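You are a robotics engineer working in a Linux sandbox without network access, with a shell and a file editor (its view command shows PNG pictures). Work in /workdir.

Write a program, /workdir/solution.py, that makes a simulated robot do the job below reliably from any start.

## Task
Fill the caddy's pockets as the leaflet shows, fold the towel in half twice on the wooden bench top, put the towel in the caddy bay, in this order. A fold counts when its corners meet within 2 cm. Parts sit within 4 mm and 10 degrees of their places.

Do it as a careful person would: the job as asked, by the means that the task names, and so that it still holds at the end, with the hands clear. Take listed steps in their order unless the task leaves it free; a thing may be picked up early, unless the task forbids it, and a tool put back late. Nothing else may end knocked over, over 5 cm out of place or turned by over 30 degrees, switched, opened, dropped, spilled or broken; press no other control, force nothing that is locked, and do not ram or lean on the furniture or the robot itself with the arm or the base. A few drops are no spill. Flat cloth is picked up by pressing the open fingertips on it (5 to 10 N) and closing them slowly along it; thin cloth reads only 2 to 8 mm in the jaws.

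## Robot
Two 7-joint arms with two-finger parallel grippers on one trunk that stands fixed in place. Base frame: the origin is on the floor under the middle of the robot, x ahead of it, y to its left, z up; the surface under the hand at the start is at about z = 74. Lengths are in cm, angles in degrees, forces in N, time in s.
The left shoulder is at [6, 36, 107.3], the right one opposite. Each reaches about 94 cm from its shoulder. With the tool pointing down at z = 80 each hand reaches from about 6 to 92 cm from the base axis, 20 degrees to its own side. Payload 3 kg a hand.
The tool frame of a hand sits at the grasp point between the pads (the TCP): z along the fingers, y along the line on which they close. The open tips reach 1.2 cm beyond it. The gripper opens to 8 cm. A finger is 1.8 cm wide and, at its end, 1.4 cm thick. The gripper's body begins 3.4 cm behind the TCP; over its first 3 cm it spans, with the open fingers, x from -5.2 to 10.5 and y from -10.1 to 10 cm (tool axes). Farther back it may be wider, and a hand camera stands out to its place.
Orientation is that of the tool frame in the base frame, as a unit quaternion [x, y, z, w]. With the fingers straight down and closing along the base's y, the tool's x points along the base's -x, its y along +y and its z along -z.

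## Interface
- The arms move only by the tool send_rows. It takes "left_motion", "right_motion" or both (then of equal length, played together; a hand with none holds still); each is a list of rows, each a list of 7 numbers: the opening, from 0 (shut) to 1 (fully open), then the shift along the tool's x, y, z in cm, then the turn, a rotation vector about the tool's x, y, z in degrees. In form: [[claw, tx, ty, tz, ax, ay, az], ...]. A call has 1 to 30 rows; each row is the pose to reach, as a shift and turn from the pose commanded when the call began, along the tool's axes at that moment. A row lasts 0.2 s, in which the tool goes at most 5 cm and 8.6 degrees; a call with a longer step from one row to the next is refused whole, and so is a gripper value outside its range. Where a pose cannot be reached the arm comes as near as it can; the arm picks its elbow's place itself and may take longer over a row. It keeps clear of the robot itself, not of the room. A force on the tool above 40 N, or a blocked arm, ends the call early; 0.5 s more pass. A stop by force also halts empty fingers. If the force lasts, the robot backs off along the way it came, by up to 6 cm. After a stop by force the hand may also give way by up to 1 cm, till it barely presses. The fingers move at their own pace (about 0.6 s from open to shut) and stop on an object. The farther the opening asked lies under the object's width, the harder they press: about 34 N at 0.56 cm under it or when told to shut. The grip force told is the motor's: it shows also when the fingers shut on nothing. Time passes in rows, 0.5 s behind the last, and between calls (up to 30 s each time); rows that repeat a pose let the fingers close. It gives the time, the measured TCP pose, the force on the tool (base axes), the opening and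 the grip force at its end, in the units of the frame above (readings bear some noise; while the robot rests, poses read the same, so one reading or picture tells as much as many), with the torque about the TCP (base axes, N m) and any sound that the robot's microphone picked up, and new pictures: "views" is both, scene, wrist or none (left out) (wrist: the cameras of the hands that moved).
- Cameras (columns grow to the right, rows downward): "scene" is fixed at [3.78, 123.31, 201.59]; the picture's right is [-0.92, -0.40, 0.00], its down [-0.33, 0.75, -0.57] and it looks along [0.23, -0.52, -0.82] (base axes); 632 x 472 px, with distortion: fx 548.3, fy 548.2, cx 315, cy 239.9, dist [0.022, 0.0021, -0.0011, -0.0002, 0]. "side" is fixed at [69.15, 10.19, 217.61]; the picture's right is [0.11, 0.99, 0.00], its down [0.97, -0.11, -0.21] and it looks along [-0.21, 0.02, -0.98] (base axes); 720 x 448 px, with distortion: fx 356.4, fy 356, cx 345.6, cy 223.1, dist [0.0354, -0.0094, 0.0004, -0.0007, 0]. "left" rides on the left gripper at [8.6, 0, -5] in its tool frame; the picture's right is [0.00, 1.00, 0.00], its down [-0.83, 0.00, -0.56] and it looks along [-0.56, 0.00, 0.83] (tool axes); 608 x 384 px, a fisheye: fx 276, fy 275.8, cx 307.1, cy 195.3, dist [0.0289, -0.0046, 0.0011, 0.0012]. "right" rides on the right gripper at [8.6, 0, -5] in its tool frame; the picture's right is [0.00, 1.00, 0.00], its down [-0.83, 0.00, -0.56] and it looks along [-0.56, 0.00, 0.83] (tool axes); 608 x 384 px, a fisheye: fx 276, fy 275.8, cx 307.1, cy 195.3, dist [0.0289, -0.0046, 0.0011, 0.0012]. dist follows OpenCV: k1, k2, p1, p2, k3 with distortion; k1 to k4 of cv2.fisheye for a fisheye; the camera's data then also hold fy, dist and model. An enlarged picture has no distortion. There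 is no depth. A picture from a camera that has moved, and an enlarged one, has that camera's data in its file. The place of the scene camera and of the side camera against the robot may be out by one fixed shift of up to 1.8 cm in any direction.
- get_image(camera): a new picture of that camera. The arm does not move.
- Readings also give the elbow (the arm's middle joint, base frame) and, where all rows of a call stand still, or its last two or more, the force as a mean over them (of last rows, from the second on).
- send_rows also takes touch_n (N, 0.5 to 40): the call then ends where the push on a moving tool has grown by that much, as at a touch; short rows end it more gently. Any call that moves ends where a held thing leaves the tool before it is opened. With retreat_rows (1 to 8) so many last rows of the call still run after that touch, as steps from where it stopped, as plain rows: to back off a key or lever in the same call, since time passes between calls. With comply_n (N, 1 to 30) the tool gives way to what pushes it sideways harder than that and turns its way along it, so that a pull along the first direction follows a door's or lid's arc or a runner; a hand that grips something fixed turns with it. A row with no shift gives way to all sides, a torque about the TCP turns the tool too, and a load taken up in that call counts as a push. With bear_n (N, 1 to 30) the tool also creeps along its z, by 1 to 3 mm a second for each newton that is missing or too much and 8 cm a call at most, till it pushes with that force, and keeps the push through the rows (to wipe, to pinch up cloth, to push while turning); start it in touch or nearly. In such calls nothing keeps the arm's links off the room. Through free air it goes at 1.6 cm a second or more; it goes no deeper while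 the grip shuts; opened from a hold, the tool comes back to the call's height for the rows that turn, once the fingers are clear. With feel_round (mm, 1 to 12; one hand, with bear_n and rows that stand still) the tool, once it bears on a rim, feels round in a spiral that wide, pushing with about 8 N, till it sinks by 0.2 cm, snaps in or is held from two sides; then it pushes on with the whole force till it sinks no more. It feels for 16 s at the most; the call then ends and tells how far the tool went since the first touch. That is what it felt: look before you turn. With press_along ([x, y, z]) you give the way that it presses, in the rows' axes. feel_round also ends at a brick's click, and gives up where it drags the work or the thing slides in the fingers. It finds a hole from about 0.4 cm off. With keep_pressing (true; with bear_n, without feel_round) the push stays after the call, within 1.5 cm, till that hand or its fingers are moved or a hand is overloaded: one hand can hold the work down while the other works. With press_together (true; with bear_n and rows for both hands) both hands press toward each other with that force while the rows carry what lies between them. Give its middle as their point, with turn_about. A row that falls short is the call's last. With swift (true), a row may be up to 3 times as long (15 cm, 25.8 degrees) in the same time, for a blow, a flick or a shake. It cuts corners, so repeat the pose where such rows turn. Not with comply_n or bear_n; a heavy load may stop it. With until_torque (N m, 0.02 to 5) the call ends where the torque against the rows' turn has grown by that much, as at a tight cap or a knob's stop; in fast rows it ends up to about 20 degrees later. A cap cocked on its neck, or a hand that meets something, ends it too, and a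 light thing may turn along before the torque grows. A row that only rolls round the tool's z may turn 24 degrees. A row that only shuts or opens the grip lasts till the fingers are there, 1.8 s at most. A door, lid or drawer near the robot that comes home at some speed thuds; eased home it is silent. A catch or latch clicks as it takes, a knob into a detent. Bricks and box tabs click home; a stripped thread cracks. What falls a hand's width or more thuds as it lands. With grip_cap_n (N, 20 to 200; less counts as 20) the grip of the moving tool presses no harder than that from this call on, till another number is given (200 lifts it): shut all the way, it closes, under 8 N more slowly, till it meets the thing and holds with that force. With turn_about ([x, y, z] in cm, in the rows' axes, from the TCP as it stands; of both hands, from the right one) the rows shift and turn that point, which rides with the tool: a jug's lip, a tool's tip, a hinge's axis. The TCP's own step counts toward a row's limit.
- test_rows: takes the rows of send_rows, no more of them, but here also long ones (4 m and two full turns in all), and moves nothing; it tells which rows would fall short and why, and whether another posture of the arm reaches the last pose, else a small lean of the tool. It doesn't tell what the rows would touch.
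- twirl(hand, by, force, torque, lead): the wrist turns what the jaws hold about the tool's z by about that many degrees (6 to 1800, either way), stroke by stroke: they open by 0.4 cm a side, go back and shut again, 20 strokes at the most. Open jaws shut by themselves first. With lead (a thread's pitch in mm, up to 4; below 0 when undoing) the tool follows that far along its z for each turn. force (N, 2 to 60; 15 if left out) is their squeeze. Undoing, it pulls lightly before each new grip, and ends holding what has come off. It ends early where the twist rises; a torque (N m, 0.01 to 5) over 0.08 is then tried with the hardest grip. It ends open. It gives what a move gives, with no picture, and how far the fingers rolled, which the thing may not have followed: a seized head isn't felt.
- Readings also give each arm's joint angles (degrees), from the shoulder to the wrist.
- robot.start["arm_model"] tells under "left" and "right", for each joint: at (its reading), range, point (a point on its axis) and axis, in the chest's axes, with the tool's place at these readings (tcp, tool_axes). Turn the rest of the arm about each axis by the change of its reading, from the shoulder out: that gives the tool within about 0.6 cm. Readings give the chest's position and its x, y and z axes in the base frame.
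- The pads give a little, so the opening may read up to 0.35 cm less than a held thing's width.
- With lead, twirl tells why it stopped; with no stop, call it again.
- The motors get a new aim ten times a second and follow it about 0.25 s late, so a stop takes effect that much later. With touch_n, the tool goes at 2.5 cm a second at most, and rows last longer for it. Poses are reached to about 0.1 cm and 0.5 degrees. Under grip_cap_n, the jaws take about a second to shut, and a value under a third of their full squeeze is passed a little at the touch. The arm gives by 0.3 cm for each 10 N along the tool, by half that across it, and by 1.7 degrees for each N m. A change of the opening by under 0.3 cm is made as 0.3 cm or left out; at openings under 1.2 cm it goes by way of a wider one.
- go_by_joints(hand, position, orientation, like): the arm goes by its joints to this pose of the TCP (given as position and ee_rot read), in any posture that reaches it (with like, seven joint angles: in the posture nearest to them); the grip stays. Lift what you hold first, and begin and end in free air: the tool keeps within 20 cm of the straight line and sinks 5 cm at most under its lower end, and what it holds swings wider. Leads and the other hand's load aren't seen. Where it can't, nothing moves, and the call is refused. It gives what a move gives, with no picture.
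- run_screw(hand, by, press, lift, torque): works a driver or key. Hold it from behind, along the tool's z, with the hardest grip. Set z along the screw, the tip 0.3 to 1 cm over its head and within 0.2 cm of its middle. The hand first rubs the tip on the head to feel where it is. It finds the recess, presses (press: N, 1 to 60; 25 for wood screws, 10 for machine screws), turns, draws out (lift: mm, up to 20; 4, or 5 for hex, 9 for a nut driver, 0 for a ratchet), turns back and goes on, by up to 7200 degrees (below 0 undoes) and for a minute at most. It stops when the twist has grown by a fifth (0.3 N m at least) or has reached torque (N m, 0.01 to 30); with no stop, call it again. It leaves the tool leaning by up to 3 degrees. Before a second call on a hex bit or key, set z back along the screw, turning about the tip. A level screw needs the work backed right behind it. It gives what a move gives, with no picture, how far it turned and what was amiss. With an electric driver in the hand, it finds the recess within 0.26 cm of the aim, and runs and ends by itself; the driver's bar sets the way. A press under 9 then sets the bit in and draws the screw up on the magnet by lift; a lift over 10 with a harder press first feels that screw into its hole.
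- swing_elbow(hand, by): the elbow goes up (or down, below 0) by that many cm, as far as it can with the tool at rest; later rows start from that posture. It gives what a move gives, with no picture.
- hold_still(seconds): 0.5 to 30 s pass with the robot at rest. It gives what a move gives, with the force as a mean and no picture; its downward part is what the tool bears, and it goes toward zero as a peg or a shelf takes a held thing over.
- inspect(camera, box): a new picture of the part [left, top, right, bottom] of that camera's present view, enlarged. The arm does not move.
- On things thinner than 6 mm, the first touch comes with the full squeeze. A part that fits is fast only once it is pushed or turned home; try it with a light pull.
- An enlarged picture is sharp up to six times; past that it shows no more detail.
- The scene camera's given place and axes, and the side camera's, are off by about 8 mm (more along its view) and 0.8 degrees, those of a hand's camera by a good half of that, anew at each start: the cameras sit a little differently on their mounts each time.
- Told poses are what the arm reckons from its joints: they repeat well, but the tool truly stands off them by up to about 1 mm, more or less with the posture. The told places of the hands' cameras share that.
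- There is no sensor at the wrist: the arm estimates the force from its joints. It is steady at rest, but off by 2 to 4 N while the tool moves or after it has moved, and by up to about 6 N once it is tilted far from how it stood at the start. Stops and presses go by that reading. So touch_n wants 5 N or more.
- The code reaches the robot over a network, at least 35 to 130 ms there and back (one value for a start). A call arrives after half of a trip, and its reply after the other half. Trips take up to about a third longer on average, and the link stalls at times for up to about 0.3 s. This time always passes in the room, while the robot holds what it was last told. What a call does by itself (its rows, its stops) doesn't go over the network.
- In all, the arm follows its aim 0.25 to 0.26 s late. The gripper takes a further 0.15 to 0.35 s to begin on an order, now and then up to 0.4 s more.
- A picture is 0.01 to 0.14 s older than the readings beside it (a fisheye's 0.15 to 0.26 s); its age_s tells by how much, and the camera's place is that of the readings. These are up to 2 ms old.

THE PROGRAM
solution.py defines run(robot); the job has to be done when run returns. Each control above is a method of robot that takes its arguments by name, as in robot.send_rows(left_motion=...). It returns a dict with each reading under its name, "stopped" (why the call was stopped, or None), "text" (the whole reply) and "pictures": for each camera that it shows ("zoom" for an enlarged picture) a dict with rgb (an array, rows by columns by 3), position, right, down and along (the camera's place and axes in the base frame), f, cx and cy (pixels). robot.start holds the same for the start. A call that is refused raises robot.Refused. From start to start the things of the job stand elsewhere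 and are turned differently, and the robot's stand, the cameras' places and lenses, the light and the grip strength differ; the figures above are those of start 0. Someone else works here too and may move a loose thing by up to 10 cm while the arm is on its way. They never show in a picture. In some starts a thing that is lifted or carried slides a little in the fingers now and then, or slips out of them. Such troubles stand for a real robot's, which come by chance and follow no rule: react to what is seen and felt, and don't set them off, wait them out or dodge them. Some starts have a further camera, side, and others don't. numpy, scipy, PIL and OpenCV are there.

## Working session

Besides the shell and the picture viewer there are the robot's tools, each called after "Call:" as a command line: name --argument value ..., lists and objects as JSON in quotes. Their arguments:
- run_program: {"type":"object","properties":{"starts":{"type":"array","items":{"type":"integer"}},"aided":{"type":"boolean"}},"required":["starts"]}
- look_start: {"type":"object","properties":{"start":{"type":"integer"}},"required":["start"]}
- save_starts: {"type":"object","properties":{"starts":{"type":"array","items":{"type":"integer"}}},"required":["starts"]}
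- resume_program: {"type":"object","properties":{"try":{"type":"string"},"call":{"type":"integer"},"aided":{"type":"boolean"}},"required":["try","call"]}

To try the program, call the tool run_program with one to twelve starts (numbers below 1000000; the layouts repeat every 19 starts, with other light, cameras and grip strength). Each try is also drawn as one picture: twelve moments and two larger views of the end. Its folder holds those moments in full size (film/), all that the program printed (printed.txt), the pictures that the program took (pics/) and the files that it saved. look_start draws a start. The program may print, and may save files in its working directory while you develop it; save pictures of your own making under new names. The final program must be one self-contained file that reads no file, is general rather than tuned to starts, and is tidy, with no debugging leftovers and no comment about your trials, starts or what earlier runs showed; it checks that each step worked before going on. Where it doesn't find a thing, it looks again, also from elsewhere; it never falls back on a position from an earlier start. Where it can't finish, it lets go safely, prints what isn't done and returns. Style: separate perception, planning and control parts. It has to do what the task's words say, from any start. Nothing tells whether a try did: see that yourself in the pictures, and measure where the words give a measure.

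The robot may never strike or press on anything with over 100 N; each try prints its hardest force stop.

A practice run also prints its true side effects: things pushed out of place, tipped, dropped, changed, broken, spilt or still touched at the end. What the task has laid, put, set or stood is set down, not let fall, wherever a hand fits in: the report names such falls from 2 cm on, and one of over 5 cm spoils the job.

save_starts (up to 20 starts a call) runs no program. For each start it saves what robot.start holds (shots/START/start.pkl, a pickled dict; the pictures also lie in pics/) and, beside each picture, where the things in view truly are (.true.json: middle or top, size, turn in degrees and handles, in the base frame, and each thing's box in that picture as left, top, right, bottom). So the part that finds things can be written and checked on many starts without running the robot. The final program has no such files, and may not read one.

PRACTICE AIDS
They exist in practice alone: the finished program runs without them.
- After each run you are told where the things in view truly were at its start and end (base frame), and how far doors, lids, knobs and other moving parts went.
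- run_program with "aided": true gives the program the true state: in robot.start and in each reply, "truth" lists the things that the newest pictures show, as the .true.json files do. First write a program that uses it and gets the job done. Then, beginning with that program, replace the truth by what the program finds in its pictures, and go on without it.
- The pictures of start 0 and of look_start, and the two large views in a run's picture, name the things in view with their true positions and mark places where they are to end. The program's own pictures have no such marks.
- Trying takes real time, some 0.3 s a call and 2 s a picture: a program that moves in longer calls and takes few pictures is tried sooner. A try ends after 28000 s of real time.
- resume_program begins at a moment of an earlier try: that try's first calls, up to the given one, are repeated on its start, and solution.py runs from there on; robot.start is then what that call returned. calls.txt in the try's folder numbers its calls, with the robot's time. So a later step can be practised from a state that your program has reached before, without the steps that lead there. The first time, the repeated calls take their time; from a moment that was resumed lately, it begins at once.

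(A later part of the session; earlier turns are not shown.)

Call:
run_program --starts '[0,2,9]' --aided true

```text
start 0: the program ran to its end; ended at 460 s after 319 calls; force stops 0; side effects: none; picture: runs/032_start0/film.png
truly, at the start (base frame, cm): spare servo middle [42.7, -13.2, 77.2], turned -90.0 degrees; grease pot middle [53.1, -10.1, 77.6], turned -118.0 degrees; fuse case middle [38.1, -13.2, 77.3], turned -90.0 degrees; spare motor middle [47.7, -13.2, 78.5], turned -90.0 degrees; purple cell middle [62.9, -11.0, 78.6], turned -90.0 degrees; purple cell middle [62.9, -15.4, 78.6], turned -90.0 degrees; battery pack middle [54.4, -23.1, 75.0], turned -175.0 degrees; towel middle [50.5, 39.5, 76.1], its own corners [[55.9, 37.6, 74.1], [53.2, 50.4, 75.6], [51.2, 48.2, 74.1], [39.9, 30.4, 74.1]], 25% lying open; wooden bench top top [67.5, 37.0, 74.0], turned 90.0 degrees; caddy bay top [50.5, 13.0, 74.6], turned -90.0 degrees; processor module middle [57.1, -52.8, 76.4], turned -90.0 degrees; cube relay middle [62.7, -57.3, 76.9], turned -90.0 degrees; cube relay middle [62.7, -51.1, 76.9], turned -90.0 degrees; module board middle [65.5, -57.3, 75.0], turned -90.0 degrees; driver module middle [68.3, -57.3, 76.6], turned -90.0 degrees; driver module middle [68.3, -51.3, 76.6], turned -90.0 degrees
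truly, at the end (base frame, cm): spare servo middle [37.9, -1.0, 76.7], turned -90.0 degrees; grease pot middle [42.7, -1.1, 77.1], turned -161.0 degrees; fuse case middle [47.8, -1.0, 76.8], turned -90.0 degrees; spare motor middle [53.0, -1.1, 78.0], turned -98.0 degrees; purple cell middle [58.3, 0.9, 78.1], turned -139.0 degrees; purple cell middle [58.2, -2.9, 78.1], turned -34.0 degrees; battery pack middle [63.0, -1.1, 78.2], turned -90.0 degrees; towel middle [50.5, 39.5, 76.1], its own corners [[55.9, 37.6, 74.1], [53.2, 50.4, 75.6], [51.2, 48.2, 74.1], [39.9, 30.4, 74.1]], 25% lying open; wooden bench top top [67.5, 37.0, 74.0], turned 90.0 degrees; caddy bay top [50.5, 12.9, 74.6], turned -90.0 degrees; spares board middle [50.5, -13.2, 75.2], turned -90.0 degrees; pit caddy middle [50.5, 9.0, 75.5], turned -90.0 degrees; folded team t-shirt middle [48.9, 77.7, 77.1], turned -89.0 degrees; folded team t-shirt middle [49.8, 78.2, 75.0], turned -91.0 degrees; pit kit leaflet middle [80.0, 23.4, 87.3], turned -94.0 degrees; cube relay middle [62.7, -51.1, 76.9], turned -90.0 degrees

start 2: the program ran to its end; ended at 422 s after 312 calls; force stops 0; side effects: none; picture: runs/032_start2/film.png
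truly, at the start (base frame, cm): spare servo middle [44.0, -21.8, 75.0], turned -19.0 degrees; grease pot middle [56.8, -9.5, 77.6], turned 35.0 degrees; fuse case middle [36.4, -13.7, 77.3], turned 28.0 degrees; spare motor middle [47.7, -13.2, 78.5], turned -90.0 degrees; purple cell middle [62.9, -11.0, 78.6], turned -90.0 degrees; purple cell middle [62.9, -15.4, 78.6], turned -90.0 degrees; battery pack middle [54.8, -17.6, 78.7], turned -174.0 degrees; towel middle [52.2, 44.2, 75.9], its own corners [[57.3, 44.0, 74.1], [56.6, 54.1, 74.1], [54.0, 54.0, 74.1], [40.0, 39.6, 74.1]], 32% lying open; wooden bench top top [67.5, 37.0, 74.0], turned 90.0 degrees; caddy bay top [50.5, 12.9, 74.6], turned -90.0 degrees; spares board middle [50.5, -13.2, 75.2], turned -90.0 degrees; pit caddy middle [50.5, 9.0, 75.5], turned -90.0 degrees; pit kit leaflet middle [79.1, 20.9, 87.3], turned -94.0 degrees; team t-shirt middle [78.5, 60.8, 76.6], its own corners (two of the hem, then the upper outer ends) [[84.0, 63.1, 74.6], [81.4, 58.4, 74.2], [77.6, 64.2, 74.1], [78.7, 46.2, 74.7]], the middle of its top edge [74.5, 57.0, 74.2], 20% lying open
truly, at the end (base frame, cm): spare servo middle [38.0, -1.0, 76.7], turned -90.0 degrees; grease pot middle [42.8, -0.9, 77.1], turned -5.0 degrees; fuse case middle [47.8, -0.9, 76.8], turned -90.0 degrees; spare motor middle [53.1, -0.9, 78.0], turned -132.0 degrees; purple cell middle [58.3, 1.0, 78.1], turned 164.0 degrees; purple cell middle [58.3, -3.0, 78.1], turned -116.0 degrees; battery pack middle [63.0, -1.0, 78.2], turned -91.0 degrees; towel middle [52.2, 44.2, 75.9], its own corners [[57.3, 44.0, 74.1], [56.6, 54.1, 74.1], [54.0, 54.0, 74.1], [40.0, 39.6, 74.1]], 32% lying open; wooden bench top top [67.5, 37.0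, 74.0], turned 90.0 degrees; caddy bay top [50.5, 13.0, 74.6], turned -90.0 degrees; spares board middle [50.4, -13.2, 75.2], turned -90.0 degrees; pit caddy middle [50.5, 9.0, 75.5], turned -90.0 degrees; folded team t-shirt middle [49.0, 77.7, 77.1], turned -89.0 degrees; folded team t-shirt middle [49.8, 78.2, 75.0], turned -91.0 degrees; pit kit leaflet middle [79.1, 20.9, 87.3], turned -94.0 degrees; cube relay middle [62.7, -51.2, 76.9], turned -90.0 degrees

start 9: the program ran to its end; ended at 520 s after 382 calls; force stops 0; side effects: none; picture: runs/032_start9/film.png
truly, at the start (base frame, cm): spare servo middle [42.7, -3.2, 77.2], turned -90.0 degrees; grease pot middle [53.1, -3.2, 77.6], turned -90.0 degrees; fuse case middle [38.1, -3.2, 77.3], turned -90.0 degrees; spare motor middle [47.7, -3.2, 78.5], turned -90.0 degrees; purple cell middle [54.4, 3.9, 77.5], turned 73.0 degrees; purple cell middle [49.1, -11.2, 75.0], turned -1.0 degrees; battery pack middle [68.1, -12.8, 75.0], turned -156.0 degrees; towel middle [52.2, 48.5, 76.1], its own corners [[57.4, 46.6, 74.1], [57.3, 59.9, 77.2], [48.6, 55.7, 74.1], [42.9, 38.4, 74.1]], 27% lying open; wooden bench top top [67.5, 47.0, 74.0], turned 90.0 degrees; caddy bay top [50.5, 23.0, 74.6], turned -90.0 degrees; spares board middle [50.5, -3.2, 75.2], turned -90.0 degrees; pit caddy middle [50.5, 19.0, 75.5], turned -90.0 degrees; pit kit leaflet middle [79.4, 30.6, 87.3], turned -93.0 degrees
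truly, at the end (base frame, cm): spare servo middle [37.6, 9.0, 76.7], turned -90.0 degrees; grease pot middle [42.6, 8.8, 77.1], turned -12.0 degrees; fuse case middle [47.5, 8.8, 76.8], turned -91.0 degrees; spare motor middle [52.6, 8.8, 78.0], turned -110.0 degrees; purple cell middle [58.0, 10.7, 78.1], turned 97.0 degrees; purple cell middle [57.9, 6.9, 78.1], turned 9.0 degrees; battery pack middle [62.7, 8.9, 78.2], turned -90.0 degrees; towel middle [52.2, 48.5, 76.1], its own corners [[57.4, 46.6, 74.1], [57.3, 59.9, 77.2], [48.6, 55.7, 74.1], [42.9, 38.4, 74.1]], 27% lying open; wooden bench top top [67.5, 47.0, 74.0], turned 90.0 degrees; caddy bay top [50.3, 22.8, 74.6], turned -90.0 degrees; spares board middle [50.5, -3.2, 75.2], turned -90.0 degrees; pit caddy middle [50.3, 18.9, 75.5], turned -90.0 degrees; pit kit leaflet middle [79.4, 30.6, 87.3], turned -93.0 degrees; folded team t-shirt middle [48.9, 87.7, 77.1], turned -89.0 degrees; cube relay middle [62.7, -41.1, 76.9], turned -90.0 degrees; folded team t-shirt middle [49.8, 88.2, 75.0], turned -91.0 degrees
```

```bash
cd /workdir; grep -v '^    ' runs/032_start9/log.txt | cut -c1-190; grep -hE 'seat|FAIL|SHORT|reach|REFUS' runs/032_start{0,2}/log.txt | cut -c1-150
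```

```text
[41] survey <[50.5  19.11 74.  ] yaw 0.1 z [0. 0. 1.]> mount [-0.33 -0.17  0.15 -0.01  0.02  0.01] 
[65] examined battery pack [ 68.06 -12.47  75.  ] T90 q0.87 <[66.7  -9.47 75.  ] yaw -155.6 z [ 0.41 -0.91  0.  ]> moved [0.04 0.15] | err [0.09 0.05 0.  ] T90.0/90 y0.4
[69]    out of reach <[ 61.38 -19.39  78.78] yaw -10.0 z [ 0.95 -0.17 -0.28]>
[71]    out of reach <[ 61.38 -19.39  79.68] yaw -10.0 z [ 0.95 -0.17 -0.28]>
[73]    out of reach <[ 61.38 -19.61  78.78] yaw 10.0 z [ 0.95  0.17 -0.28]>
[75]    out of reach <[ 61.38 -19.61  79.68] yaw 10.0 z [ 0.95  0.17 -0.28]>
[76]    out of reach <[ 56.46 -24.19  78.78] yaw -30.0 z [ 0.83 -0.48 -0.28]>
[78]    out of reach <[ 56.46 -24.19  79.68] yaw -30.0 z [ 0.83 -0.48 -0.28]>
[80]    out of reach <[ 56.38 -24.39  78.78] yaw -10.0 z [ 0.95 -0.17 -0.28]>
[80] plan battery pack ASIDE grip 0.93 take 1.43 leave 3.05 <[-0.   -0.62  5.68] yaw 90.0 z [ 0.    0.96 -0.28]> w 5.6 open 6.6 
[88] hover [ 0.05 -0.02  0.  ] turn 0.0 q0.92 | err [0.14 0.03 0.  ] T90.0/90 y0.5
[94] gripped 5.59 of 5.6 off [0.   0.   0.02] [-0.08 -0.82 -0.2 ]
[105] held [-0.04 -0.14  0.02] pitch -0.3 q0.93 w5.59 | err [ 0.2  -0.02 -0.01] T0.3/0 y0.0
[128] examined battery pack [ 61.97 -19.59  77.3 ] T0 q0.91 <[ 61.97 -19.59  74.  ] yaw 179.7 z [0. 0. 1.]> moved [0.09 0.31] | err [ 0.07 -0.19  0.  ] T0.0/0 y-0.3
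[130] plan battery pack HOME grip 0.25 take 0.41 leave 0.38 <[0.  0.  5.9] yaw -0.0 z [-0.  0. -1.]> w 2.0 open 3.8 
[136] hover [ 0.05 -0.04  0.  ] turn 0.2 q0.98 | err [ 0.13 -0.23  0.  ] T0.0/0 y-0.5
[145] gripped 1.99 of 2.0 off [-0.02 -0.07 -0.09] [-0.09  0.5  -1.48]
[159] held [ 0.06 -0.04 -0.11] pitch 0.4 q0.90 w1.97 | err [ 0.12 -0.   -0.02] T0.5/1 y-0.2
[159] caddy [0.14 0.05 0.  ] -0.06 q0.65
[166] held [ 0.04 -0.02  0.04] pitch -0.1 q0.88 w1.97 | err [0.1  0.04 0.01] T0.4/1 y0.3
[166] caddy [ 0.  -0.1  0. ] -0.09 q0.72
[174]    95.5 stopped in row 7 (right hand): the force on the tool changed r [63.02  9.13 80.43] F[ 0.9 -0.4  0.5] w1.97 [[0.06, 0.26]]
[174] seat short 0.01 [0.06 0.02 0.01] [ 0.9 -0.4  0.5]
[181] placed battery pack [ 0.05 -0.07  0.  ] q0.93 | err [0.14 0.05 0.  ] T0.0/0 y-0.2
[199] examined cell [54.42  3.91 77.61] T49 q0.89 <[54.45  1.29 75.36] yaw -162.6 z [-0.01  0.76  0.65]> moved [0.22 9.95] | err [0.02 0.   0.1 ] T49.3/50 y124.4
[202] plan cell HOME grip 0.26 take 1.69 leave 0.64 <[0.  0.  6.2] yaw 180.0 z [ 0.17  0.   -0.98]> w 2.08 open 3.88 
[211] hover [ 0.12 -0.08  0.  ] turn 1.2 q0.92 | err [ 0.15 -0.08  0.1 ] T49.3/50 y123.2
[218] gripped 2.06 of 2.08 off [ 0.08 -0.02 -0.02] [1.66 0.28 0.59]
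[228] held [-0.28 -0.03  0.32] pitch -3.1 q0.84 w2.04 | err [ 0.09  0.03 -0.27] T2.8/1 y-4.9
[228] caddy [-0.04 -0.17  0.  ] 0.45 q0.69
[233] held [-0.23  0.02  0.25] pitch -3.2 q0.90 w2.04 | err [ 0.13  0.09 -0.55] T3.3/3 y-4.8
[233] caddy [0.   0.06 0.  ] 0.31 q0.69
[236]    129.1 stopped in row 6 (right hand): the force on the tool changed r [58.45 11.03 82.71] F[-0.3 -1.3 -0.5] w2.04 [[1.41, 0.17]]
[236] seat short 1.41 [ 0.07 -0.03  1.41] [-0.3 -1.3 -0.5]
[240] held [-0.06 -0.02  0.02] pitch -1.7 q0.92 w2.04 | err [ 0.11 -0.01 -0.58] T1.6/7 y-4.7
[240] caddy [-0.11 -0.17  0.  ] -0.11 q0.70
[246]    133.0 stopped in row 5 (right hand): the force on the tool changed r [58.4  10.99 82.69] F[-0.1  0.3 -0.3] w2.04 [[1.39, 0.18]]
[246] seat short 1.38 [0.08 0.08 1.38] [-0.1  0.3 -0.3]
[251] held [ 0.11 -0.06  0.02] pitch -0.3 q0.91 w2.04 | err [-0.02 -0.11 -0.47] T0.2/9 y-4.6
[251] caddy [-0.02 -0.08  0.  ] 0.02 q0.71
[255]    137.2 stopped in row 6 (right hand): the force on the tool changed r [58.46 11.   82.65] F[-0.4 -0.4 -2.2] w2.04 [[1.32, 0.26]]
[255] seat short 1.32 [0.05 0.02 1.32] [-0.4 -0.4 -2.2]
[264] held [-0.01 -0.05 -0.04] pitch -0.5 q0.93 w2.04 | err [ 0.01 -0.07 -0.55] T1.2/8 y-5.1
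[293] examined cell [ 60.52 -19.52  77.45] T0 q0.86 <[ 60.52 -19.52  74.  ] yaw 8.4 z [0. 0. 1.]> moved [ 0.48 11.63] | err [ 0.02 -0.02 -0.06] T0.0/0 y-18.6
[296] plan cell HOME grip 0.09 take 0.39 leave 0.25 <[0.  0.  5.3] yaw 180.0 z [ 0.  0. -1.]> w 2.08 open 3.88 
[301] hover [ 0.06 -0.05  0.  ] turn 19.7 q0.95 | err [ 0.07 -0.07 -0.06] T0.0/0 y1.1
[310] gripped 2.04 of 2.08 off [-0.03  0.11  0.05] [-0.29  1.05 -0.81]
[321] held [-0.15 -0.04  0.04] pitch -0.6 q0.73 w2.04 | err [ 0.07  0.09 -0.01] T0.4/0 y52.7
[321] caddy [-0.1   0.09  0.  ] -0.10 q0.78
[328] held [ 0.11  0.03 -0.05] pitch 0.7 q0.73 w2.04 | err [ 0.03  0.09 -0.02] T0.6/1 y53.2
[328] caddy [ 0.04 -0.    0.  ] -0.11 q0.81
[333] seat short 0.05 [0.02 0.02 0.05] [ 1.6 -0.2 -0.7]
[340] placed cell [ 0.21 -0.05  0.  ] q0.59 | err [ 0.25  0.06 -0.06] T0.0/0 y164.6
[360] examined cell [ 49.2  -11.2   75.03] T90 q0.87 <[49.26 -7.75 75.03] yaw -0.9 z [-0.02 -1.    0.  ]> moved [0.15 4.87] | err [0.1  0.01 0.03] T90.0/90 y0.1
[364] plan cell ASIDE grip 0.57 take 1.32 leave 2.59 <[0.62 0.   4.63] yaw 180.0 z [-0.96  0.   -0.28]> w 2.08 open 3.88 
[375] hover [ 0.05 -0.02  0.  ] turn 0.5 q0.86 | err [ 0.15 -0.01  0.03] T90.0/90 y0.6
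[383] gripped 1.99 of 2.08 off [0.02 0.05 0.02] [-1.26 -1.36 -0.66]
[397] held [ 0.01 -0.17  0.1 ] pitch 0.7 q0.48 w1.99 | err [ 0.02 -0.12 -0.06] T0.8/0 y33.8
[429] examined cell [ 49.07 -19.29  77.45] T0 q0.85 <[ 49.07 -19.29  74.  ] yaw 12.5 z [-0. -0.  1.]> moved [0.22 7.55] | err [ 0.07  0.01 -0.06] T0.0/0 y25.5
[434] plan cell HOME grip 0.26 take 0.39 leave 0.38 <[0.  0.  6.2] yaw 180.0 z [ 0.  0. -1.]> w 2.08 open 3.88 
[440] hover [ 0.03 -0.01  0.  ] turn 8.5 q0.94 | err [ 0.1   0.   -0.06] T0.0/0 y34.0
[448] gripped 2.04 of 2.08 off [-0.04  0.05 -0.08] [ 0.3   0.33 -0.23]
[457] held [ 0.06  0.02 -0.07] pitch -0.3 q0.95 w2.04 | err [0.05 0.03 0.06] T0.2/0 y81.2
[457] caddy [0.03 0.08 0.  ] -0.39 q0.78
[464] held [-0.04 -0.09  0.01] pitch -1.2 q0.99 w2.04 | err [ 0.11 -0.07 -0.07] T1.4/0 y81.7
[464] caddy [-0.01 -0.01  0.  ] -0.40 q0.65
[470] seat short 0.03 [ 0.04 -0.03  0.03] [ 0.4 -1.3 -2.3]
[476] placed cell [ 0.08 -0.05  0.  ] q0.74 | err [ 0.13 -0.15 -0.06] T0.0/0 y-121.4
[480] plan motor HOME grip 0.07 take 0.40 leave 0.31 <[0.  0.  4.1] yaw 180.0 z [ 0.  0. -1.]> w 3.6 open 5.4 
[486] hover [ 0.07 -0.12  0.  ] turn 0.7 q0.62 | err [ 0.01 -0.16  0.  ] T0.0/0 y-132.5
[493] gripped 3.55 of 3.6 off [ 0.02 -0.01  0.03] [-0.79 -0.14 -0.66]
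[500] held [ 0.03 -0.09  0.  ] pitch -0.7 q0.52 w3.55 | err [-0.09 -0.18  0.06] T0.6/0 y119.8
[500] caddy [0.09 0.14 0.  ] -0.28 q0.64
[505] held [ 0.27 -0.06 -0.04] pitch 1.7 q0.50 w3.55 | err [-0.16 -0.29  0.11] T1.4/0 y119.8
[505] caddy [-0.16 -0.18  0.  ] -0.11 q0.73
[509]    267.6 stopped in row 4 (right hand): the force on the tool changed r [52.93  8.98 80.69] F[-0.6  0.  -1.9] w3.55 [[2.02, 0.16]]
[509] seat short 2.02 [ 0.05 -0.02  2.02] [-0.6  0.  -1.9]
[515] held [ 0.15  0.03 -0.11] pitch 0.6 q0.49 w3.55 | err [-0.34 -0.31  0.15] T0.8/1 y120.3
[515] caddy [ 0.01 -0.01  0.  ] -0.15 q0.69
[520]    271.1 stopped in row 3 (right hand): the force on the tool changed r [52.95  9.08 80.7 ] F[-0.8 -0.8 -1.4] w3.55 [[2.14, 0.25]]
[520] seat short 2.14 [-0.04  0.06  2.14] [-0.8 -0.8 -1.4]
[526] held [ 0.05 -0.01 -0.05] pitch 0.2 q0.48 w3.55 | err [-0.37 -0.32  0.18] T0.5/1 y120.0
[526] caddy [0.03 0.02 0.  ] -0.29 q0.70
[531]    274.7 stopped in row 3 (right hand): the force on the tool changed r [53.03  9.12 80.7 ] F[-0.9 -0.7 -1.2] w3.55 [[2.19, 0.24]]
[531] seat short 2.19 [0.   0.05 2.19] [-0.9 -0.7 -1.2]
[543] held [-0.45 -0.1   0.19] pitch -2.0 q0.83 w3.55 | err [ 0.04 -0.24  0.02] T2.2/2 y119.9
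[568] examined motor [ 54.45 -19.33  76.6 ] T0 q0.41 <[ 54.45 -19.33  74.  ] yaw 22.9 z [ 0. -0.  1.]> moved [ 0.17 17.08] | err [ 0.05 -0.03  0.  ] T0.0/0 y102.9
[572] plan motor HOME grip 0.07 take 0.39 leave 0.31 <[0.  0.  4.1] yaw 180.0 z [ 0.  0. -1.]> w 3.6 open 5.4 
[576] hover [-0.01 -0.11  0.  ] turn 0.5 q0.53 | err [ 0.05 -0.14  0.  ] T0.0/0 y102.4
[581] gripped 3.57 of 3.6 off [-0.02  0.02  0.01] [-0.37  0.83 -0.11]
[587] held [-0.1  -0.11 -0.06] pitch -1.1 q0.55 w3.57 | err [-0.1  -0.02  0.07] T1.2/0 y140.0
[587] caddy [0.13 0.03 0.  ] -0.34 q0.62
[593] held [ 0.06 -0.06  0.16] pitch 0.5 q0.54 w3.57 | err [-0.01 -0.15 -0.05] T0.5/1 y140.0
[593] caddy [-0.12  0.02  0.  ] -0.30 q0.67
[597]    314.3 stopped in row 4 (right hand): the force on the tool changed r [52.71  8.95 80.47] F[ 1.2 -0.3 -1.8] w3.57 [[1.67, 0.21]]
[597] seat short 1.67 [ 0.01 -0.02  1.67] [ 1.2 -0.3 -1.8]
[602] held [-0.23  0.04 -0.05] pitch -1.4 q0.56 w3.57 | err [ 0.08 -0.07 -0.08] T1.7/0 y140.0
[602] caddy [ 0.01 -0.01  0.  ] -0.20 q0.72
[609] seat short 0.0 [-0.01 -0.01  0.  ] [ 0.3  0.8 -1.7]
[614] placed motor [-0.22 -0.14  0.  ] q0.49 | err [-0.07 -0.12  0.  ] T0.0/0 y11.5
[616] plan fuse case HOME grip 0.87 take 0.46 leave 0.44 <[0. 0. 4.] yaw 90.0 z [-0. -0. -1.]> w 4.46 open 6.26 
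[626] hover [0.02 0.06 0.  ] turn 1.1 q0.56 | err [0.02 0.11 0.  ] T0.0/0 y0.5
[635] gripped 4.41 of 4.46 off [-0.08 -0.05 -0.03] [ 0.7   0.12 -1.07]
[642] held [ 0.01 -0.12 -0.03] pitch 0.7 q0.51 w4.41 | err [-0.07  0.12 -0.02] T0.8/1 y0.9
[642] caddy [0.69 0.13 0.  ] -0.47 q0.55
[647] held [-0.01  0.07  0.04] pitch -0.0 q0.48 w4.41 | err [-0.04  0.13  0.  ] T0.2/0 y1.1
[647] caddy [-0.89 -0.09  0.  ] -1.05 q0.58
[650]    340.4 stopped in row 3 (right hand): the force on the tool changed r [47.23  8.88 80.6 ] F[0.1 0.8 0.5] w4.41 [[1.99, 0.26]]
[650] seat short 1.99 [-0.    0.02  1.99] [0.1 0.8 0.5]
[655] held [-0.01  0.01 -0.04] pitch 0.1 q0.45 w4.41 | err [-0.14  0.08  0.02] T0.4/0 y1.1
[655] caddy [ 0.11 -0.02  0.  ] -0.83 q0.40
[659] seat short 0.05 [0.02 0.05 0.05] [-0.6 -0.4  1.5]
[663] placed fuse case [-0.01 -0.09  0.  ] q0.53 | err [0.15 0.08 0.  ] T0.0/0 y-0.7
[666] plan grease pot HOME grip 0.21 take 0.39 leave 0.24 <[0.  0.  4.3] yaw 180.0 z [ 0.  0. -1.]> w 3.34 open 5.14 
[671] hover [0.13 0.02 0.  ] turn 2.6 q0.45 | err [ 0.12  0.07 -0.02] T0.0/0 y68.9
[678] gripped 3.15 of 3.34 off [ 0.08 -0.03 -0.01] [-0.67 -0.4   0.33]
[688] held [-0.09 -0.09  0.02] pitch -0.8 q0.34 w3.15 | err [ 0.01  0.2  -0.08] T0.9/1 y163.1
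[688] caddy [0.11 0.01 0.  ] -0.22 q0.73
[694] held [-0.04  0.01  0.  ] pitch -0.3 q0.34 w3.15 | err [-0.03  0.16 -0.04] T0.2/1 y163.0
[694] caddy [ 0.08 -0.01  0.  ] -0.16 q0.66
[700]    366.3 stopped in row 4 (right hand): the force on the tool changed r [42.73  8.98 80.67] F[-1.3 -0.2  0.1] w3.15 [[1.75, 0.32]]
[700] seat short 1.75 [-0.01  0.09  1.75] [-1.3 -0.2  0.1]
[705] held [-0.06  0.01  0.02] pitch -0.3 q0.35 w3.15 | err [-0.08  0.17 -0.1 ] T0.0/1 y163.0
[705] caddy [-0.22  0.    0.  ] -0.13 q0.65
[710] seat short -0.05 [-0.03  0.05 -0.05] [-0.1  0.7 -1.1]
[715] placed grease pot [ 0.09 -0.09  0.  ] q0.49 | err [ 0.09  0.02 -0.03] T0.0/0 y-77.6
[730] examined servo [42.83 -3.11 76.95] T0 q0.56 <[42.83 -3.11 75.1 ] yaw -89.9 z [-0.  0.  1.]> moved [0.39 8.14] | err [ 0.13  0.09 -0.04] T0.0/0 y0.1
[733]    out of reach <[42.83 -3.11 78.7 ] yaw 0.1 z [ 0. -0. -1.]>
[733] plan servo HOME grip 1.23 take 0.45 leave 1.36 <[0.  0.  3.6] yaw -90.0 z [ 0.  0. -1.]> w 5.4 open 7.2 
[737] hover [-0.06 -0.15  0.  ] turn 0.1 q0.55 | err [ 0.07 -0.06 -0.04] T0.0/0 y0.2
[745] gripped 5.31 of 5.4 off [ 0.01 -0.07 -0.02] [-0.49 -0.41 -0.13]
[752] held [-0.03 -0.14 -0.06] pitch 0.3 q0.53 w5.31 | err [ 0.09 -0.11 -0.03] T0.5/1 y0.0
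[752] caddy [ 0.05 -0.02  0.  ] -0.49 q0.61
[759] held [ 0.05 -0.    0.06] pitch 0.1 q0.54 w5.31 | err [ 0.04 -0.08 -0.05] T0.1/0 y0.5
[759] caddy [-0.05 -0.03  0.  ] -0.44 q0.77
[764] seat short 0.01 [ 0.01 -0.02  0.01] [-0.3  1.1 -0.9]
[768] placed servo [ 0.03 -0.03  0.  ] q0.38 | err [ 0.11 -0.02 -0.04] T0.0/0 y-0.6
[798] survey <[50.32 18.92 74.  ] yaw -0.4 z [0. 0. 1.]> mount [-0.33 -0.17  0.15 -0.01  0.02  0.01] 
[803] plan battery pack HOME grip 0.39 take 0.48 leave 0.29 <[0. 0. 5.] yaw -90.0 z [ 0.  0. -1.]> w 5.6 open 7.4 
[810] hover [-0.01 -0.02  0.  ] turn 1.2 q0.89 | err [0.07 0.1  0.  ] T0.0/0 y-180.0
[819] gripped 5.59 of 5.6 off [-0.07  0.08  0.09] [-0.69 -0.22 -0.1 ]
[835] held [ 0.1  -0.09  0.08] pitch 0.5 q0.63 w5.59 | err [ 0.06 -0.05  0.02] T0.5/0 y179.9
[835] caddy [ 0.03 -0.02  0.  ] -0.48 q0.92
[841] held [-0.45 -0.05  0.49] pitch -7.2 q0.70 w5.59 | err [ 0.14 -0.15 -0.43] T7.3/0 y179.5
[841] caddy [ 0.11 -0.1   0.  ] -0.39 q0.57
[845]    445.4 stopped in row 5 (right hand): the force on the tool changed r [63.17  8.84 81.44] F[ 2.6  1.  -1.5] w5.59 [[1.26, 0.22]]
[845] seat short 1.26 [ 0.08 -0.02  1.26] [ 2.6  1.  -1.5]
[849] held [ 0.14 -0.01 -0.24] pitch 1.2 q0.70 w5.59 | err [ 0.01 -0.09 -0.25] T1.5/7 y179.5
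[849] caddy [-0.26 -0.04  0.  ] -0.34 q0.65
[852]    449.3 stopped in row 5 (right hand): the force on the tool changed r [62.95  8.88 81.54] F[0.9 0.4 0.9] w5.59 [[1.61, 0.27]]
[852] seat short 1.61 [0.11 0.03 1.61] [0.9 0.4 0.9]
[856] held [0.01 0.03 0.02] pitch 0.2 q0.70 w5.59 | err [ 0.03 -0.1  -0.28] T0.4/6 y179.6
[856] caddy [ 0.04 -0.01  0.  ] -0.39 q0.63
[861]    453.2 stopped in row 5 (right hand): the force on the tool changed r [63.02  8.9  81.52] F[ 1.3 -1.  -1.7] w5.59 [[1.58, 0.19]]
[861] seat short 1.57 [0.15 0.1  1.57] [ 1.3 -1.  -1.7]
[872] held [ 0.13 -0.06 -0.17] pitch 2.0 q0.68 w5.59 | err [ 0.01 -0.13 -0.13] T1.9/6 y179.5
[897] examined battery pack [ 61.81 -19.37  77.3 ] T0 q0.89 <[ 61.81 -19.37  74.  ] yaw 100.8 z [ 0. -0.  1.]> moved [  0.23 179.22] | err [0.01 0.03 0.  ] T0.0/0 y0.8
[897] plan battery pack HOME grip 0.39 take 0.40 leave 0.33 <[0. 0. 5.] yaw 90.0 z [-0. -0. -1.]> w 5.6 open 7.4 
[904] hover [-0.06 -0.02  0.  ] turn 0.5 q0.91 | err [-0.05  0.01  0.  ] T0.0/0 y0.2
[910] gripped 5.59 of 5.6 off [-0.04  0.   -0.01] [-1.3  -0.09  0.03]
[920] held [-0.18 -0.    0.03] pitch 1.0 q0.70 w5.59 | err [-0.03  0.06 -0.01] T0.8/0 y0.2
[920] caddy [0.12 0.19 0.  ] -0.33 q0.43
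[925] held [-0.06  0.01  0.02] pitch -0.2 q0.70 w5.59 | err [-0.1  -0.02 -0.1 ] T0.1/1 y0.1
[925] caddy [-0.06 -0.03  0.  ] -0.27 q0.41
[931] seat short -0.01 [ 0.01  0.01 -0.01] [-2.5  0.7  0.2]
[936] placed battery pack [0.11 0.09 0.  ] q0.90 | err [0.1  0.04 0.  ] T0.0/0 y-0.3
[971] survey <[50.38 18.94 74.  ] yaw -0.5 z [0. 0. 1.]> mount [-0.33 -0.17  0.15 -0.01  0.02  0.01] 
[971] missing ['battery pack'] 519.5
[72]    out of reach <[ 48.38 -29.39  78.78] yaw -10.0 z [ 0.95 -0.17 -0.28]>
[73]    out of reach <[ 59.38 -29.39  78.78] yaw -10.0 z [ 0.95 -0.17 -0.28]>
[74]    out of reach <[ 48.38 -29.39  79.68] yaw -10.0 z [ 0.95 -0.17 -0.28]>
[75]    out of reach <[ 59.38 -29.39  79.68] yaw -10.0 z [ 0.95 -0.17 -0.28]>
[77]    out of reach <[ 59.46 -29.19  79.23] yaw -30.0 z [ 0.83 -0.48 -0.28]>
[78]    out of reach <[ 59.46 -29.19  79.68] yaw -30.0 z [ 0.83 -0.48 -0.28]>
[79]    out of reach <[ 48.38 -29.61  78.78] yaw 10.0 z [ 0.95  0.17 -0.28]>
[80]    out of reach <[ 59.38 -29.61  78.78] yaw 10.0 z [ 0.95  0.17 -0.28]>
[81]    out of reach <[ 48.38 -29.61  79.68] yaw 10.0 z [ 0.95  0.17 -0.28]>
[83]    out of reach <[ 48.46 -29.19  79.68] yaw -30.0 z [ 0.83 -0.48 -0.28]>
[85]    out of reach <[ 59.38 -29.61  79.68] yaw 10.0 z [ 0.95  0.17 -0.28]>
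[86]    out of reach <[ 59.49 -29.2   78.86] yaw -30.0 z [ 0.79 -0.46 -0.41]>
[87]    out of reach <[ 59.49 -29.2   79.76] yaw -30.0 z [ 0.79 -0.46 -0.41]>
[88]    out of reach <[ 48.42 -29.4   77.96] yaw -10.0 z [ 0.9  -0.16 -0.41]>
[89]    out of reach <[ 59.42 -29.4   77.96] yaw -10.0 z [ 0.9  -0.16 -0.41]>
[91]    out of reach <[ 48.49 -29.2   78.41] yaw -30.0 z [ 0.79 -0.46 -0.41]>
[92]    out of reach <[ 48.42 -29.4   79.76] yaw -10.0 z [ 0.9  -0.16 -0.41]>
[93]    out of reach <[ 48.62 -29.05  79.76] yaw -50.0 z [ 0.59 -0.7  -0.41]>
[95]    out of reach <[ 59.42 -29.4   79.76] yaw -10.0 z [ 0.9  -0.16 -0.41]>
[96]    out of reach <[ 48.49 -29.2   79.76] yaw -30.0 z [ 0.79 -0.46 -0.41]>
[98]    out of reach <[ 48.42 -29.6   77.96] yaw 10.0 z [ 0.9   0.16 -0.41]>
[100]    out of reach <[ 59.42 -29.6   77.96] yaw 10.0 z [ 0.9   0.16 -0.41]>
[101]    out of reach <[ 48.42 -29.6   79.76] yaw 10.0 z [ 0.9   0.16 -0.41]>
[102]    out of reach <[ 59.42 -29.6   79.76] yaw 10.0 z [ 0.9   0.16 -0.41]>
[103]    out of reach <[ 48.46 -29.19  79.43] yaw -30.0 z [ 0.83 -0.48 -0.28]>
[104]    out of reach <[ 48.8  -28.94  80.21] yaw -70.0 z [ 0.31 -0.86 -0.41]>
[222] seat short -0.0 [ 0.01 -0.02 -0.  ] [ 1.6  1.1 -3. ]
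[256] seat short 0.27 [ 0.07 -0.06  0.27] [ 1.3  0.  -0.4]
[302] seat short 0.1 [-0.04  0.08  0.1 ] [ 1.8  1.1 -0.9]
[349] seat short 0.05 [-0.02 -0.02  0.05] [2.1 0.  2.7]
[390] seat short 0.06 [0.09 0.01 0.06] [2.7 0.6 0.9]
[438] seat short 0.02 [0.01 0.06 0.02] [ 1.9  0.7 -1.2]
[594] FAILED servo
[659]    out of reach <[ 44.95 -31.14  76.61] yaw -39.4 z [-0.24  0.19 -0.95]>
[660]    out of reach <[ 44.61 -30.87  76.5 ] yaw -39.5 z [-0.34  0.27 -0.9 ]>
[661]    out of reach <[ 44.95 -31.14  76.61] yaw -39.5 z [-0.34  0.27 -0.9 ]>
[662]    out of reach <[ 44.61 -30.87  76.5 ] yaw -39.4 z [-0.24  0.19 -0.95]>
[664]    out of reach <[ 45.44 -31.54  77.34] yaw -39.4 z [-0.24  0.19 -0.95]>
[665]    out of reach <[ 45.4  -31.51  77.03] yaw -39.5 z [-0.34  0.27 -0.9 ]>
[666]    out of reach <[ 45.33 -31.45  77.06] yaw -39.4 z [-0.14  0.1  -0.99]>
[668]    out of reach <[ 45.3  -31.42  77.07] yaw -39.3 z [-0.03  0.02 -1.  ]>
[676]    out of reach <[ 43.93 -30.32  76.28] yaw -39.2 z [ 0.19 -0.16 -0.97]>
[678]    out of reach <[ 43.93 -30.32  76.28] yaw -39.3 z [-0.03  0.02 -1.  ]>
[725]    out of reach <[ 41.5  -35.5   77.05] yaw 140.0 z [-0.65  0.55 -0.53]>
[727]    out of reach <[ 41.5  -35.5   77.05] yaw 120.0 z [-0.42  0.73 -0.53]>
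[729]    out of reach <[ 41.5 -35.5  76.6] yaw 140.0 z [-0.59  0.49 -0.64]>
[822] seat short 0.05 [-0.03 -0.01  0.05] [ 1.7  2.4 -0.9]
[48]    out of reach <[ 54.83 -17.68  80.6 ] yaw 95.2 z [ 0. -0. -1.]>
[81] seat short 0.02 [ 0.01 -0.02  0.02] [ 2.4  0.2 -1.7]
[123] seat short 0.2 [ 0.01 -0.03  0.2 ] [-2.1  0.   2.1]
[173] seat short 0.07 [-0.05 -0.01  0.07] [-0.5  0.7 -2.1]
[215] seat short 0.01 [-0.04  0.01  0.01] [-0.6 -1.3 -1.9]
[252] seat short 0.04 [0.04 0.02 0.04] [ 2.9  0.  -0.4]
[296] seat short -0.04 [ 0.02  0.04 -0.04] [ 0.9  0.4 -3.5]
[341] FAILED servo
[463]    out of reach <[ 45.   -30.08  77.6 ] yaw -170.9 z [-0.  0. -1.]>
[493] seat short 1.63 [-0.04  0.07  1.63] [ 0.  -0.5 -3.1]
[502] seat short 1.63 [-0.02  0.01  1.63] [ 0.4 -0.9  0.2]
[510] seat short 1.53 [ 0.05 -0.01  1.53] [ 2.3  0.6 -1.4]
[577] seat short 1.81 [ 0.03 -0.    1.81] [ 1.3  0.6 -0.7]
[584] seat short 1.84 [-0.    0.03  1.84] [ 0.5  0.3 -1.8]
[592] seat short 1.81 [0.01 0.01 1.81] [ 1.  -0.9 -1.8]
[663] seat short 1.81 [ 0.   -0.04  1.81] [-0.3  0.8 -2. ]
[670] seat short 1.82 [0.07 0.04 1.82] [ 0.5  0.5 -2.8]
[680] seat short 1.83 [0.05 0.05 1.83] [ 2.4 -0.1 -3.9]
[685] FAILED servo
[754] seat short -0.0 [ 0.02 -0.08 -0.  ] [-0.1  0.2 -2. ]
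```

```bash
cd /workdir; grep -v 'out of reach' runs/032_start0/log.txt | awk -F'[][]' '$2>=440 || /^    take/' | grep -v '^    [a-su-z]' | cut -c1-190 | tail -42; echo; grep -v 'out of reach' runs/032_start2/log.txt | awk -F'[][]' '$2>=300 && $2<600' | grep -v '^    ' | cut -c1-190 | head -50; ls runs/032_start2/pics | wc -l;  ls runs/032_start2/pics | tail -3
```

```text
    take <[ 38.09 -13.18  79.1 ] yaw -180.0 z [ 0.  0. -1.]> leave <[47.8  -1.07 78.6 ] yaw -179.9 z [ 0.  0. -1.]> drop 0.0
    take <[ 53.12 -10.07  79.4 ] yaw -105.0 z [-0. -0. -1.]> leave <[42.77 -1.08 78.9 ] yaw -150.0 z [ 0.  0. -1.]> drop 0.0
[444] placed grease pot [-0.1  -0.05  0.  ] q0.60 | err [ 0.   -0.05 -0.03] T0.0/0 y74.7
[465] examined servo [ 42.57 -13.29  76.99] T46 q0.35 <[ 42.37 -11.98  75.7 ] yaw 92.3 z [ 0.11 -0.71  0.7 ]> moved [ 0.99 17.77] | err [-0.1  -0.23 -0.06] T45.6/0 y-177.7
[507] survey <[50.51  9.01 74.  ] yaw 0.0 z [0. 0. 1.]> mount [-0.09  0.3  -0.02 -0.01  0.    0.  ] 
[533] examined servo [ 42.79 -13.42  77.01] T42 q0.42 <[ 42.94 -12.2   75.63] yaw 90.8 z [-0.08 -0.66  0.75]> moved [0.4  6.91] | err [ 0.07 -0.36 -0.03] T41.6/0 y-179.2
[539] plan servo ASIDE grip 0.04 take 0.77 leave 2.22 <[0.  0.  2.6] yaw 180.0 z [-0.77  0.   -0.64]> w 2.0 open 3.8 
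    take <[ 42.73 -13.91  77.58] yaw -93.3 z [ 0.06 -0.15 -0.99]> leave <[ 43.  -29.5  76.6] yaw 140.0 z [-0.59  0.49 -0.64]> drop 0.0
[548] hover [0.05 0.15 0.  ] turn 1.9 q0.57 | err [ 0.12 -0.2  -0.03] T41.6/0 y-177.3
[557] gripped 1.97 of 2.0 off [ 0.05 -0.04  0.05] [ 1.07 -1.74  1.8 ]
[569] held [-0.5  -0.04 -0.2 ] pitch -6.8 q0.56 w1.97 | err [-0.01 -0.05 -0.13] T7.1/41 y179.8
[574]    294.4 stopped in row 3 (right hand): the force on the tool changed r [ 42.9  -29.43  77.59] F[-0.6  0.7  1.6] w1.96 [[0.75, 0.33]]
[594] examined servo [ 42.91 -29.49  76.21] T1 q0.28 <[ 42.92 -29.51  74.36] yaw 141.6 z [-0.01  0.01  1.  ]> moved [  0.37 178.36] | err [-1.29  1.11 -0.08] T0.7/75 y0.6
[594] FAILED servo
[636] survey <[50.55  9.02 74.  ] yaw -0.0 z [0. 0. 1.]> mount [-0.09  0.3  -0.02 -0.01  0.    0.  ] 
[655] examined servo [ 44.05 -30.41  76.31] T76 q0.70 <[ 42.66 -29.27  75.86] yaw 139.4 z [ 0.75 -0.61  0.25]> moved [  3.61 165.77] | err [ 0.    0.06 -0.13] T75.8/75 y-1.6
[678] plan servo ASIDE grip -0.01 take 1.04 leave 0.60 <[0.  0.  1.7] yaw 180.0 z [-1.  0.  0.]> w 2.0 open 3.8 
    take <[ 43.93 -30.32  76.28] yaw 140.8 z [ 0.19 -0.16 -0.97]> leave <[ 42.39 -36.4   76.7 ] yaw 140.0 z [ 0. -0. -1.]> drop 0.0
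[683] hover [ 0.02 -0.06  0.  ] turn 0.2 q0.78 | err [ 0.02  0.   -0.13] T75.8/75 y-1.8
[690] gripped 1.96 of 2.0 off [-0.   -0.03 -0.02] [1.04 0.28 2.25]
[698] held [-0.04 -0.   -0.08] pitch 0.3 q0.48 w1.96 | err [ 0.03 -0.03 -0.02] T90.2/89 y147.1
[703]    370.1 stopped in row 4 (right hand): the force on the tool changed r [ 42.32 -36.35  76.54] F[0.7 0.4 1.8] w1.96 [[0.06, 0.34]]
[720] examined servo [ 41.51 -35.68  76.33] T76 q0.68 <[ 40.14 -34.51  75.89] yaw 138.2 z [ 0.74 -0.63  0.24]> moved [ 1.48 13.91] | err [-0.03 -0.01 -0.12] T76.1/75 y-1.8
[730] plan servo ASIDE grip 0.24 take 1.21 leave 1.78 <[0.   0.   3.05] yaw 180.0 z [-0.85  0.   -0.53]> w 2.0 open 3.8 
    take <[ 42.4  -36.43  76.62] yaw -40.6 z [-0.24  0.2  -0.95]> leave <[ 41.5  -35.5   77.05] yaw 160.0 z [-0.8   0.29 -0.53]> drop 0.0
[734] hover [-0.01  0.06  0.  ] turn 0.3 q0.71 | err [-0.04  0.05 -0.12] T76.1/75 y-1.5
[741] gripped 1.96 of 2.0 off [ 0.05  0.02 -0.08] [ 0.82 -0.67 -1.02]
[763] held [ 0.07 -0.07 -0.29] pitch -0.8 q0.62 w1.96 | err [ 0.05 -0.03  0.14] T0.8/1 y-0.3
[768]    405.8 stopped in row 4 (right hand): the force on the tool changed r [ 41.35 -35.37  77.07] F[-1.2  0.4  1.8] w1.96 [[0.28, 0.38]]
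[789] examined servo [ 41.49 -35.44  75.85] T0 q0.57 <[ 41.49 -35.44  74.  ] yaw -19.8 z [-0.  0.  1.]> moved [0.07 0.24] | err [-0.01 -0.04 -0.04] T0.0/0 y0.2
[790] plan servo HOME grip 1.23 take 0.39 leave 1.33 <[0.  0.  3.6] yaw -90.0 z [ 0.  0. -1.]> w 5.4 open 7.2 
    take <[ 41.49 -35.44  77.6 ] yaw -109.8 z [ 0. -0. -1.]> leave <[37.95 -0.97 78.4 ] yaw 180.0 z [ 0. -0. -1.]> drop 0.2
[793] hover [ 0.05 -0.04  0.  ] turn 0.1 q0.54 | err [ 0.04 -0.08 -0.04] T0.0/0 y0.4
[800] gripped 5.29 of 5.4 off [ 0.02 -0.03  0.06] [ 0.59 -0.51  0.79]
[810] held [ 0.01  0.02 -0.02] pitch 0.3 q0.46 w5.29 | err [ 0.04 -0.04 -0.01] T0.6/0 y-0.2
[811] caddy [-0.06 -0.02  0.  ] 0.09 q0.85
[817] held [-0.04 -0.08  0.05] pitch -0.2 q0.48 w5.29 | err [-0.05 -0.07  0.03] T0.1/0 y0.0
[817] caddy [ 0.03 -0.1   0.  ] -0.11 q0.88
[822] seat short 0.05 [-0.03 -0.01  0.05] [ 1.7  2.4 -0.9]
[827] placed servo [-0.05 -0.    0.  ] q0.40 | err [-0.05 -0.02 -0.04] T0.0/0 y-0.5
[856] survey <[50.58  9.02 74.  ] yaw -0.0 z [0. 0. 1.]> mount [-0.09  0.3  -0.02 -0.01  0.    0.  ] 
[856] missing [] 459.6

[303] placed grease pot [-0.13 -0.07  0.  ] q0.58 | err [-0.13 -0.12 -0.03] T0.0/0 y-81.4
[324] examined servo [ 44.06 -21.56  75.  ] T90 q0.56 <[ 44.67 -19.81  75.  ] yaw -19.1 z [-0.33 -0.95 -0.  ]> moved [0.08 0.03] | err [-0.    0.04  0.  ] T90.0/90 y-0.1
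[326] plan servo ASIDE grip 1.62 take 2.29 leave 2.27 <[0.   0.59 3.76] yaw -90.0 z [-0.   -0.91 -0.41]> w 5.4 open 6.0 
[330] hover [-0.09 -0.1   0.  ] turn 0.1 q0.50 | err [-0.1  -0.07  0.  ] T90.0/90 y0.0
[339] gripped 5.34 of 5.4 off [-0.02 -0.03 -0.05] [-0.05  1.15 -1.24]
[341]    177.8 stopped in row 4 (right hand): the held thing left the tool; r [ 43.46 -24.21  79.06] F[ 2.6 -0.4 -1.2] w0.0 [[5.31, 92.84]]
[341] FAILED servo
[379] survey <[50.65  9.08 74.  ] yaw -0.1 z [0. 0. 1.]> mount [-0.09 -0.13  0.27 -0.01  0.01 -0.01] 
[403] examined servo [ 45.12 -22.92  75.  ] T90 q0.54 <[ 46.97 -22.95  75.  ] yaw -90.7 z [-1.    0.01  0.  ]> moved [0.07 0.5 ] | err [-0.09 -0.02  0.  ] T90.0/90 y-0.7
[405] plan servo ASIDE grip 1.62 take 2.31 leave 2.23 <[0.   0.59 3.76] yaw -90.0 z [-0.   -0.91 -0.41]> w 5.4 open 6.0 
[410] hover [-0.11  0.    0.  ] turn 0.1 q0.50 | err [-0.2  -0.02  0.  ] T90.0/90 y-0.8
[419] gripped 5.3 of 5.4 off [-0.01 -0.02  0.03] [ 0.74  0.03 -2.5 ]
[431] held [-0.06 -0.01 -0.01] pitch -2.4 q0.48 w5.3 | err [-0.    0.04  0.15] T2.5/1 y0.3
[436]    229.6 stopped in row 4 (right hand): the force on the tool changed r [ 45.83 -29.82  78.01] F[ 0.5 -1.6 -2.9] w5.3 [[0.31, 0.17]]
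[460] examined servo [ 45.   -30.08  75.85] T0 q0.57 <[ 45.   -30.08  74.  ] yaw -80.9 z [ 0. -0.  1.]> moved [0.08 0.85] | err [-0.   -0.08 -0.04] T0.0/0 y0.1
[463] plan servo HOME grip 1.23 take 0.77 leave 1.32 <[0.  0.  3.6] yaw 90.0 z [-0. -0. -1.]> w 5.4 open 7.2 
[467] hover [0.14 0.01 0.  ] turn 0.1 q0.55 | err [ 0.14 -0.08 -0.04] T0.0/0 y0.3
[476] gripped 5.3 of 5.4 off [-0.07  0.02 -0.03] [ 0.52  0.08 -1.76]
[485] held [ 0.07  0.   -0.11] pitch 0.9 q0.55 w5.3 | err [ 0.11 -0.01  0.04] T0.7/0 y0.2
[485] caddy [ 0.16 -0.2   0.  ] -0.20 q0.76
[489] held [-0.04  0.06  0.1 ] pitch 0.4 q0.56 w5.3 | err [ 0.11 -0.07 -0.11] T0.7/1 y-0.5
[490] caddy [0.39 0.03 0.  ] -0.17 q0.66
[493]    259.1 stopped in row 3 (right hand): the force on the tool changed r [38.58 -0.92 80.22] F[ 0.  -0.5 -3.1] w5.3 [[1.64, 0.43]]
[493] seat short 1.63 [-0.04  0.07  1.63] [ 0.  -0.5 -3.1]
[497] held [-0.03 -0.   -0.  ] pitch 0.2 q0.47 w5.3 | err [-0.03 -0.14 -0.11] T0.5/1 y-0.5
[497] caddy [ 0.45 -0.03  0.  ] -0.31 q0.65
[502]    262.6 stopped in row 3 (right hand): the force on the tool changed r [39.07 -0.99 80.21] F[ 0.4 -0.9  0.2] w5.3 [[1.63, 0.28]]
[502] seat short 1.63 [-0.02  0.01  1.63] [ 0.4 -0.9  0.2]
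[506] held [0.01 0.01 0.06] pitch 0.2 q0.40 w5.3 | err [-0.03 -0.05 -0.11] T0.3/2 y0.0
[506] caddy [ 0.62 -0.05  0.  ] -0.67 q0.67
[510]    266.2 stopped in row 4 (right hand): the force on the tool changed r [39.7  -0.97 80.18] F[ 2.3  0.6 -1.4] w5.3 [[1.54, 0.4]]
[510] seat short 1.53 [ 0.05 -0.01  1.53] [ 2.3  0.6 -1.4]
[521] held [ 0.08 -0.04 -0.07] pitch -2.2 q0.58 w5.3 | err [ 0.18 -0.03 -0.03] T2.1/2 y0.2
[527]    272.7 stopped in row 4 (right hand): the force on the tool changed r [ 44.9  -29.93  77.59] F[ 0.5  0.1 -0.2] w5.3 [[0.08, 0.39]]
[550] examined servo [ 44.87 -29.97  75.85] T0 q0.58 <[ 44.87 -29.97  74.  ] yaw -100.6 z [ 0. -0.  1.]> moved [0.13 0.55] | err [-0.03 -0.07 -0.04] T0.0/0 y-0.6
[552] plan servo HOME grip 1.23 take 0.41 leave 1.33 <[0.  0.  3.6] yaw -90.0 z [ 0.  0. -1.]> w 5.4 open 7.2 
[555] hover [-0.1  0.1  0. ] turn 0.0 q0.54 | err [-0.13  0.02 -0.04] T0.0/0 y-0.6
[562] gripped 5.3 of 5.4 off [ 0.03 -0.04 -0.04] [ 0.87 -1.57 -0.03]
[569] held [ 0.02  0.   -0.02] pitch -0.3 q0.56 w5.3 | err [ 0.03 -0.08 -0.03] T0.3/1 y-1.0
[569] caddy [-0.2  0.4  0. ] 0.73 q0.46
[574] held [-0.07 -0.01 -0.01] pitch -0.2 q0.56 w5.3 | err [-0.07 -0.01 -0.01] T0.4/0 y-0.1
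[574] caddy [-0.38 -0.07  0.  ] 0.53 q0.51
[577]    300.3 stopped in row 3 (right hand): the force on the tool changed r [39.2  -0.96 80.17] F[ 1.3  0.6 -0.7] w5.3 [[1.81, 0.3]]
[577] seat short 1.81 [ 0.03 -0.    1.81] [ 1.3  0.6 -0.7]
[581] held [ 0.04  0.03 -0.03] pitch -0.1 q0.57 w5.3 | err [-0.07 -0.03 -0.07] T0.4/1 y-0.2
[581] caddy [-0.06 -0.12  0.  ] 0.05 q0.53
[584]    303.9 stopped in row 3 (right hand): the force on the tool changed r [39.06 -0.97 80.18] F[ 0.5  0.3 -1.8] w5.3 [[1.84, 0.29]]
[584] seat short 1.84 [-0.    0.03  1.84] [ 0.5  0.3 -1.8]
[588] held [-0.03  0.    0.04] pitch 0.1 q0.58 w5.3 | err [-0.04  0.02 -0.06] T0.2/1 y-0.2
[588] caddy [0.07 0.01 0.  ] 0.05 q0.54
232
349_right.png
351_right.json
351_right.png
```

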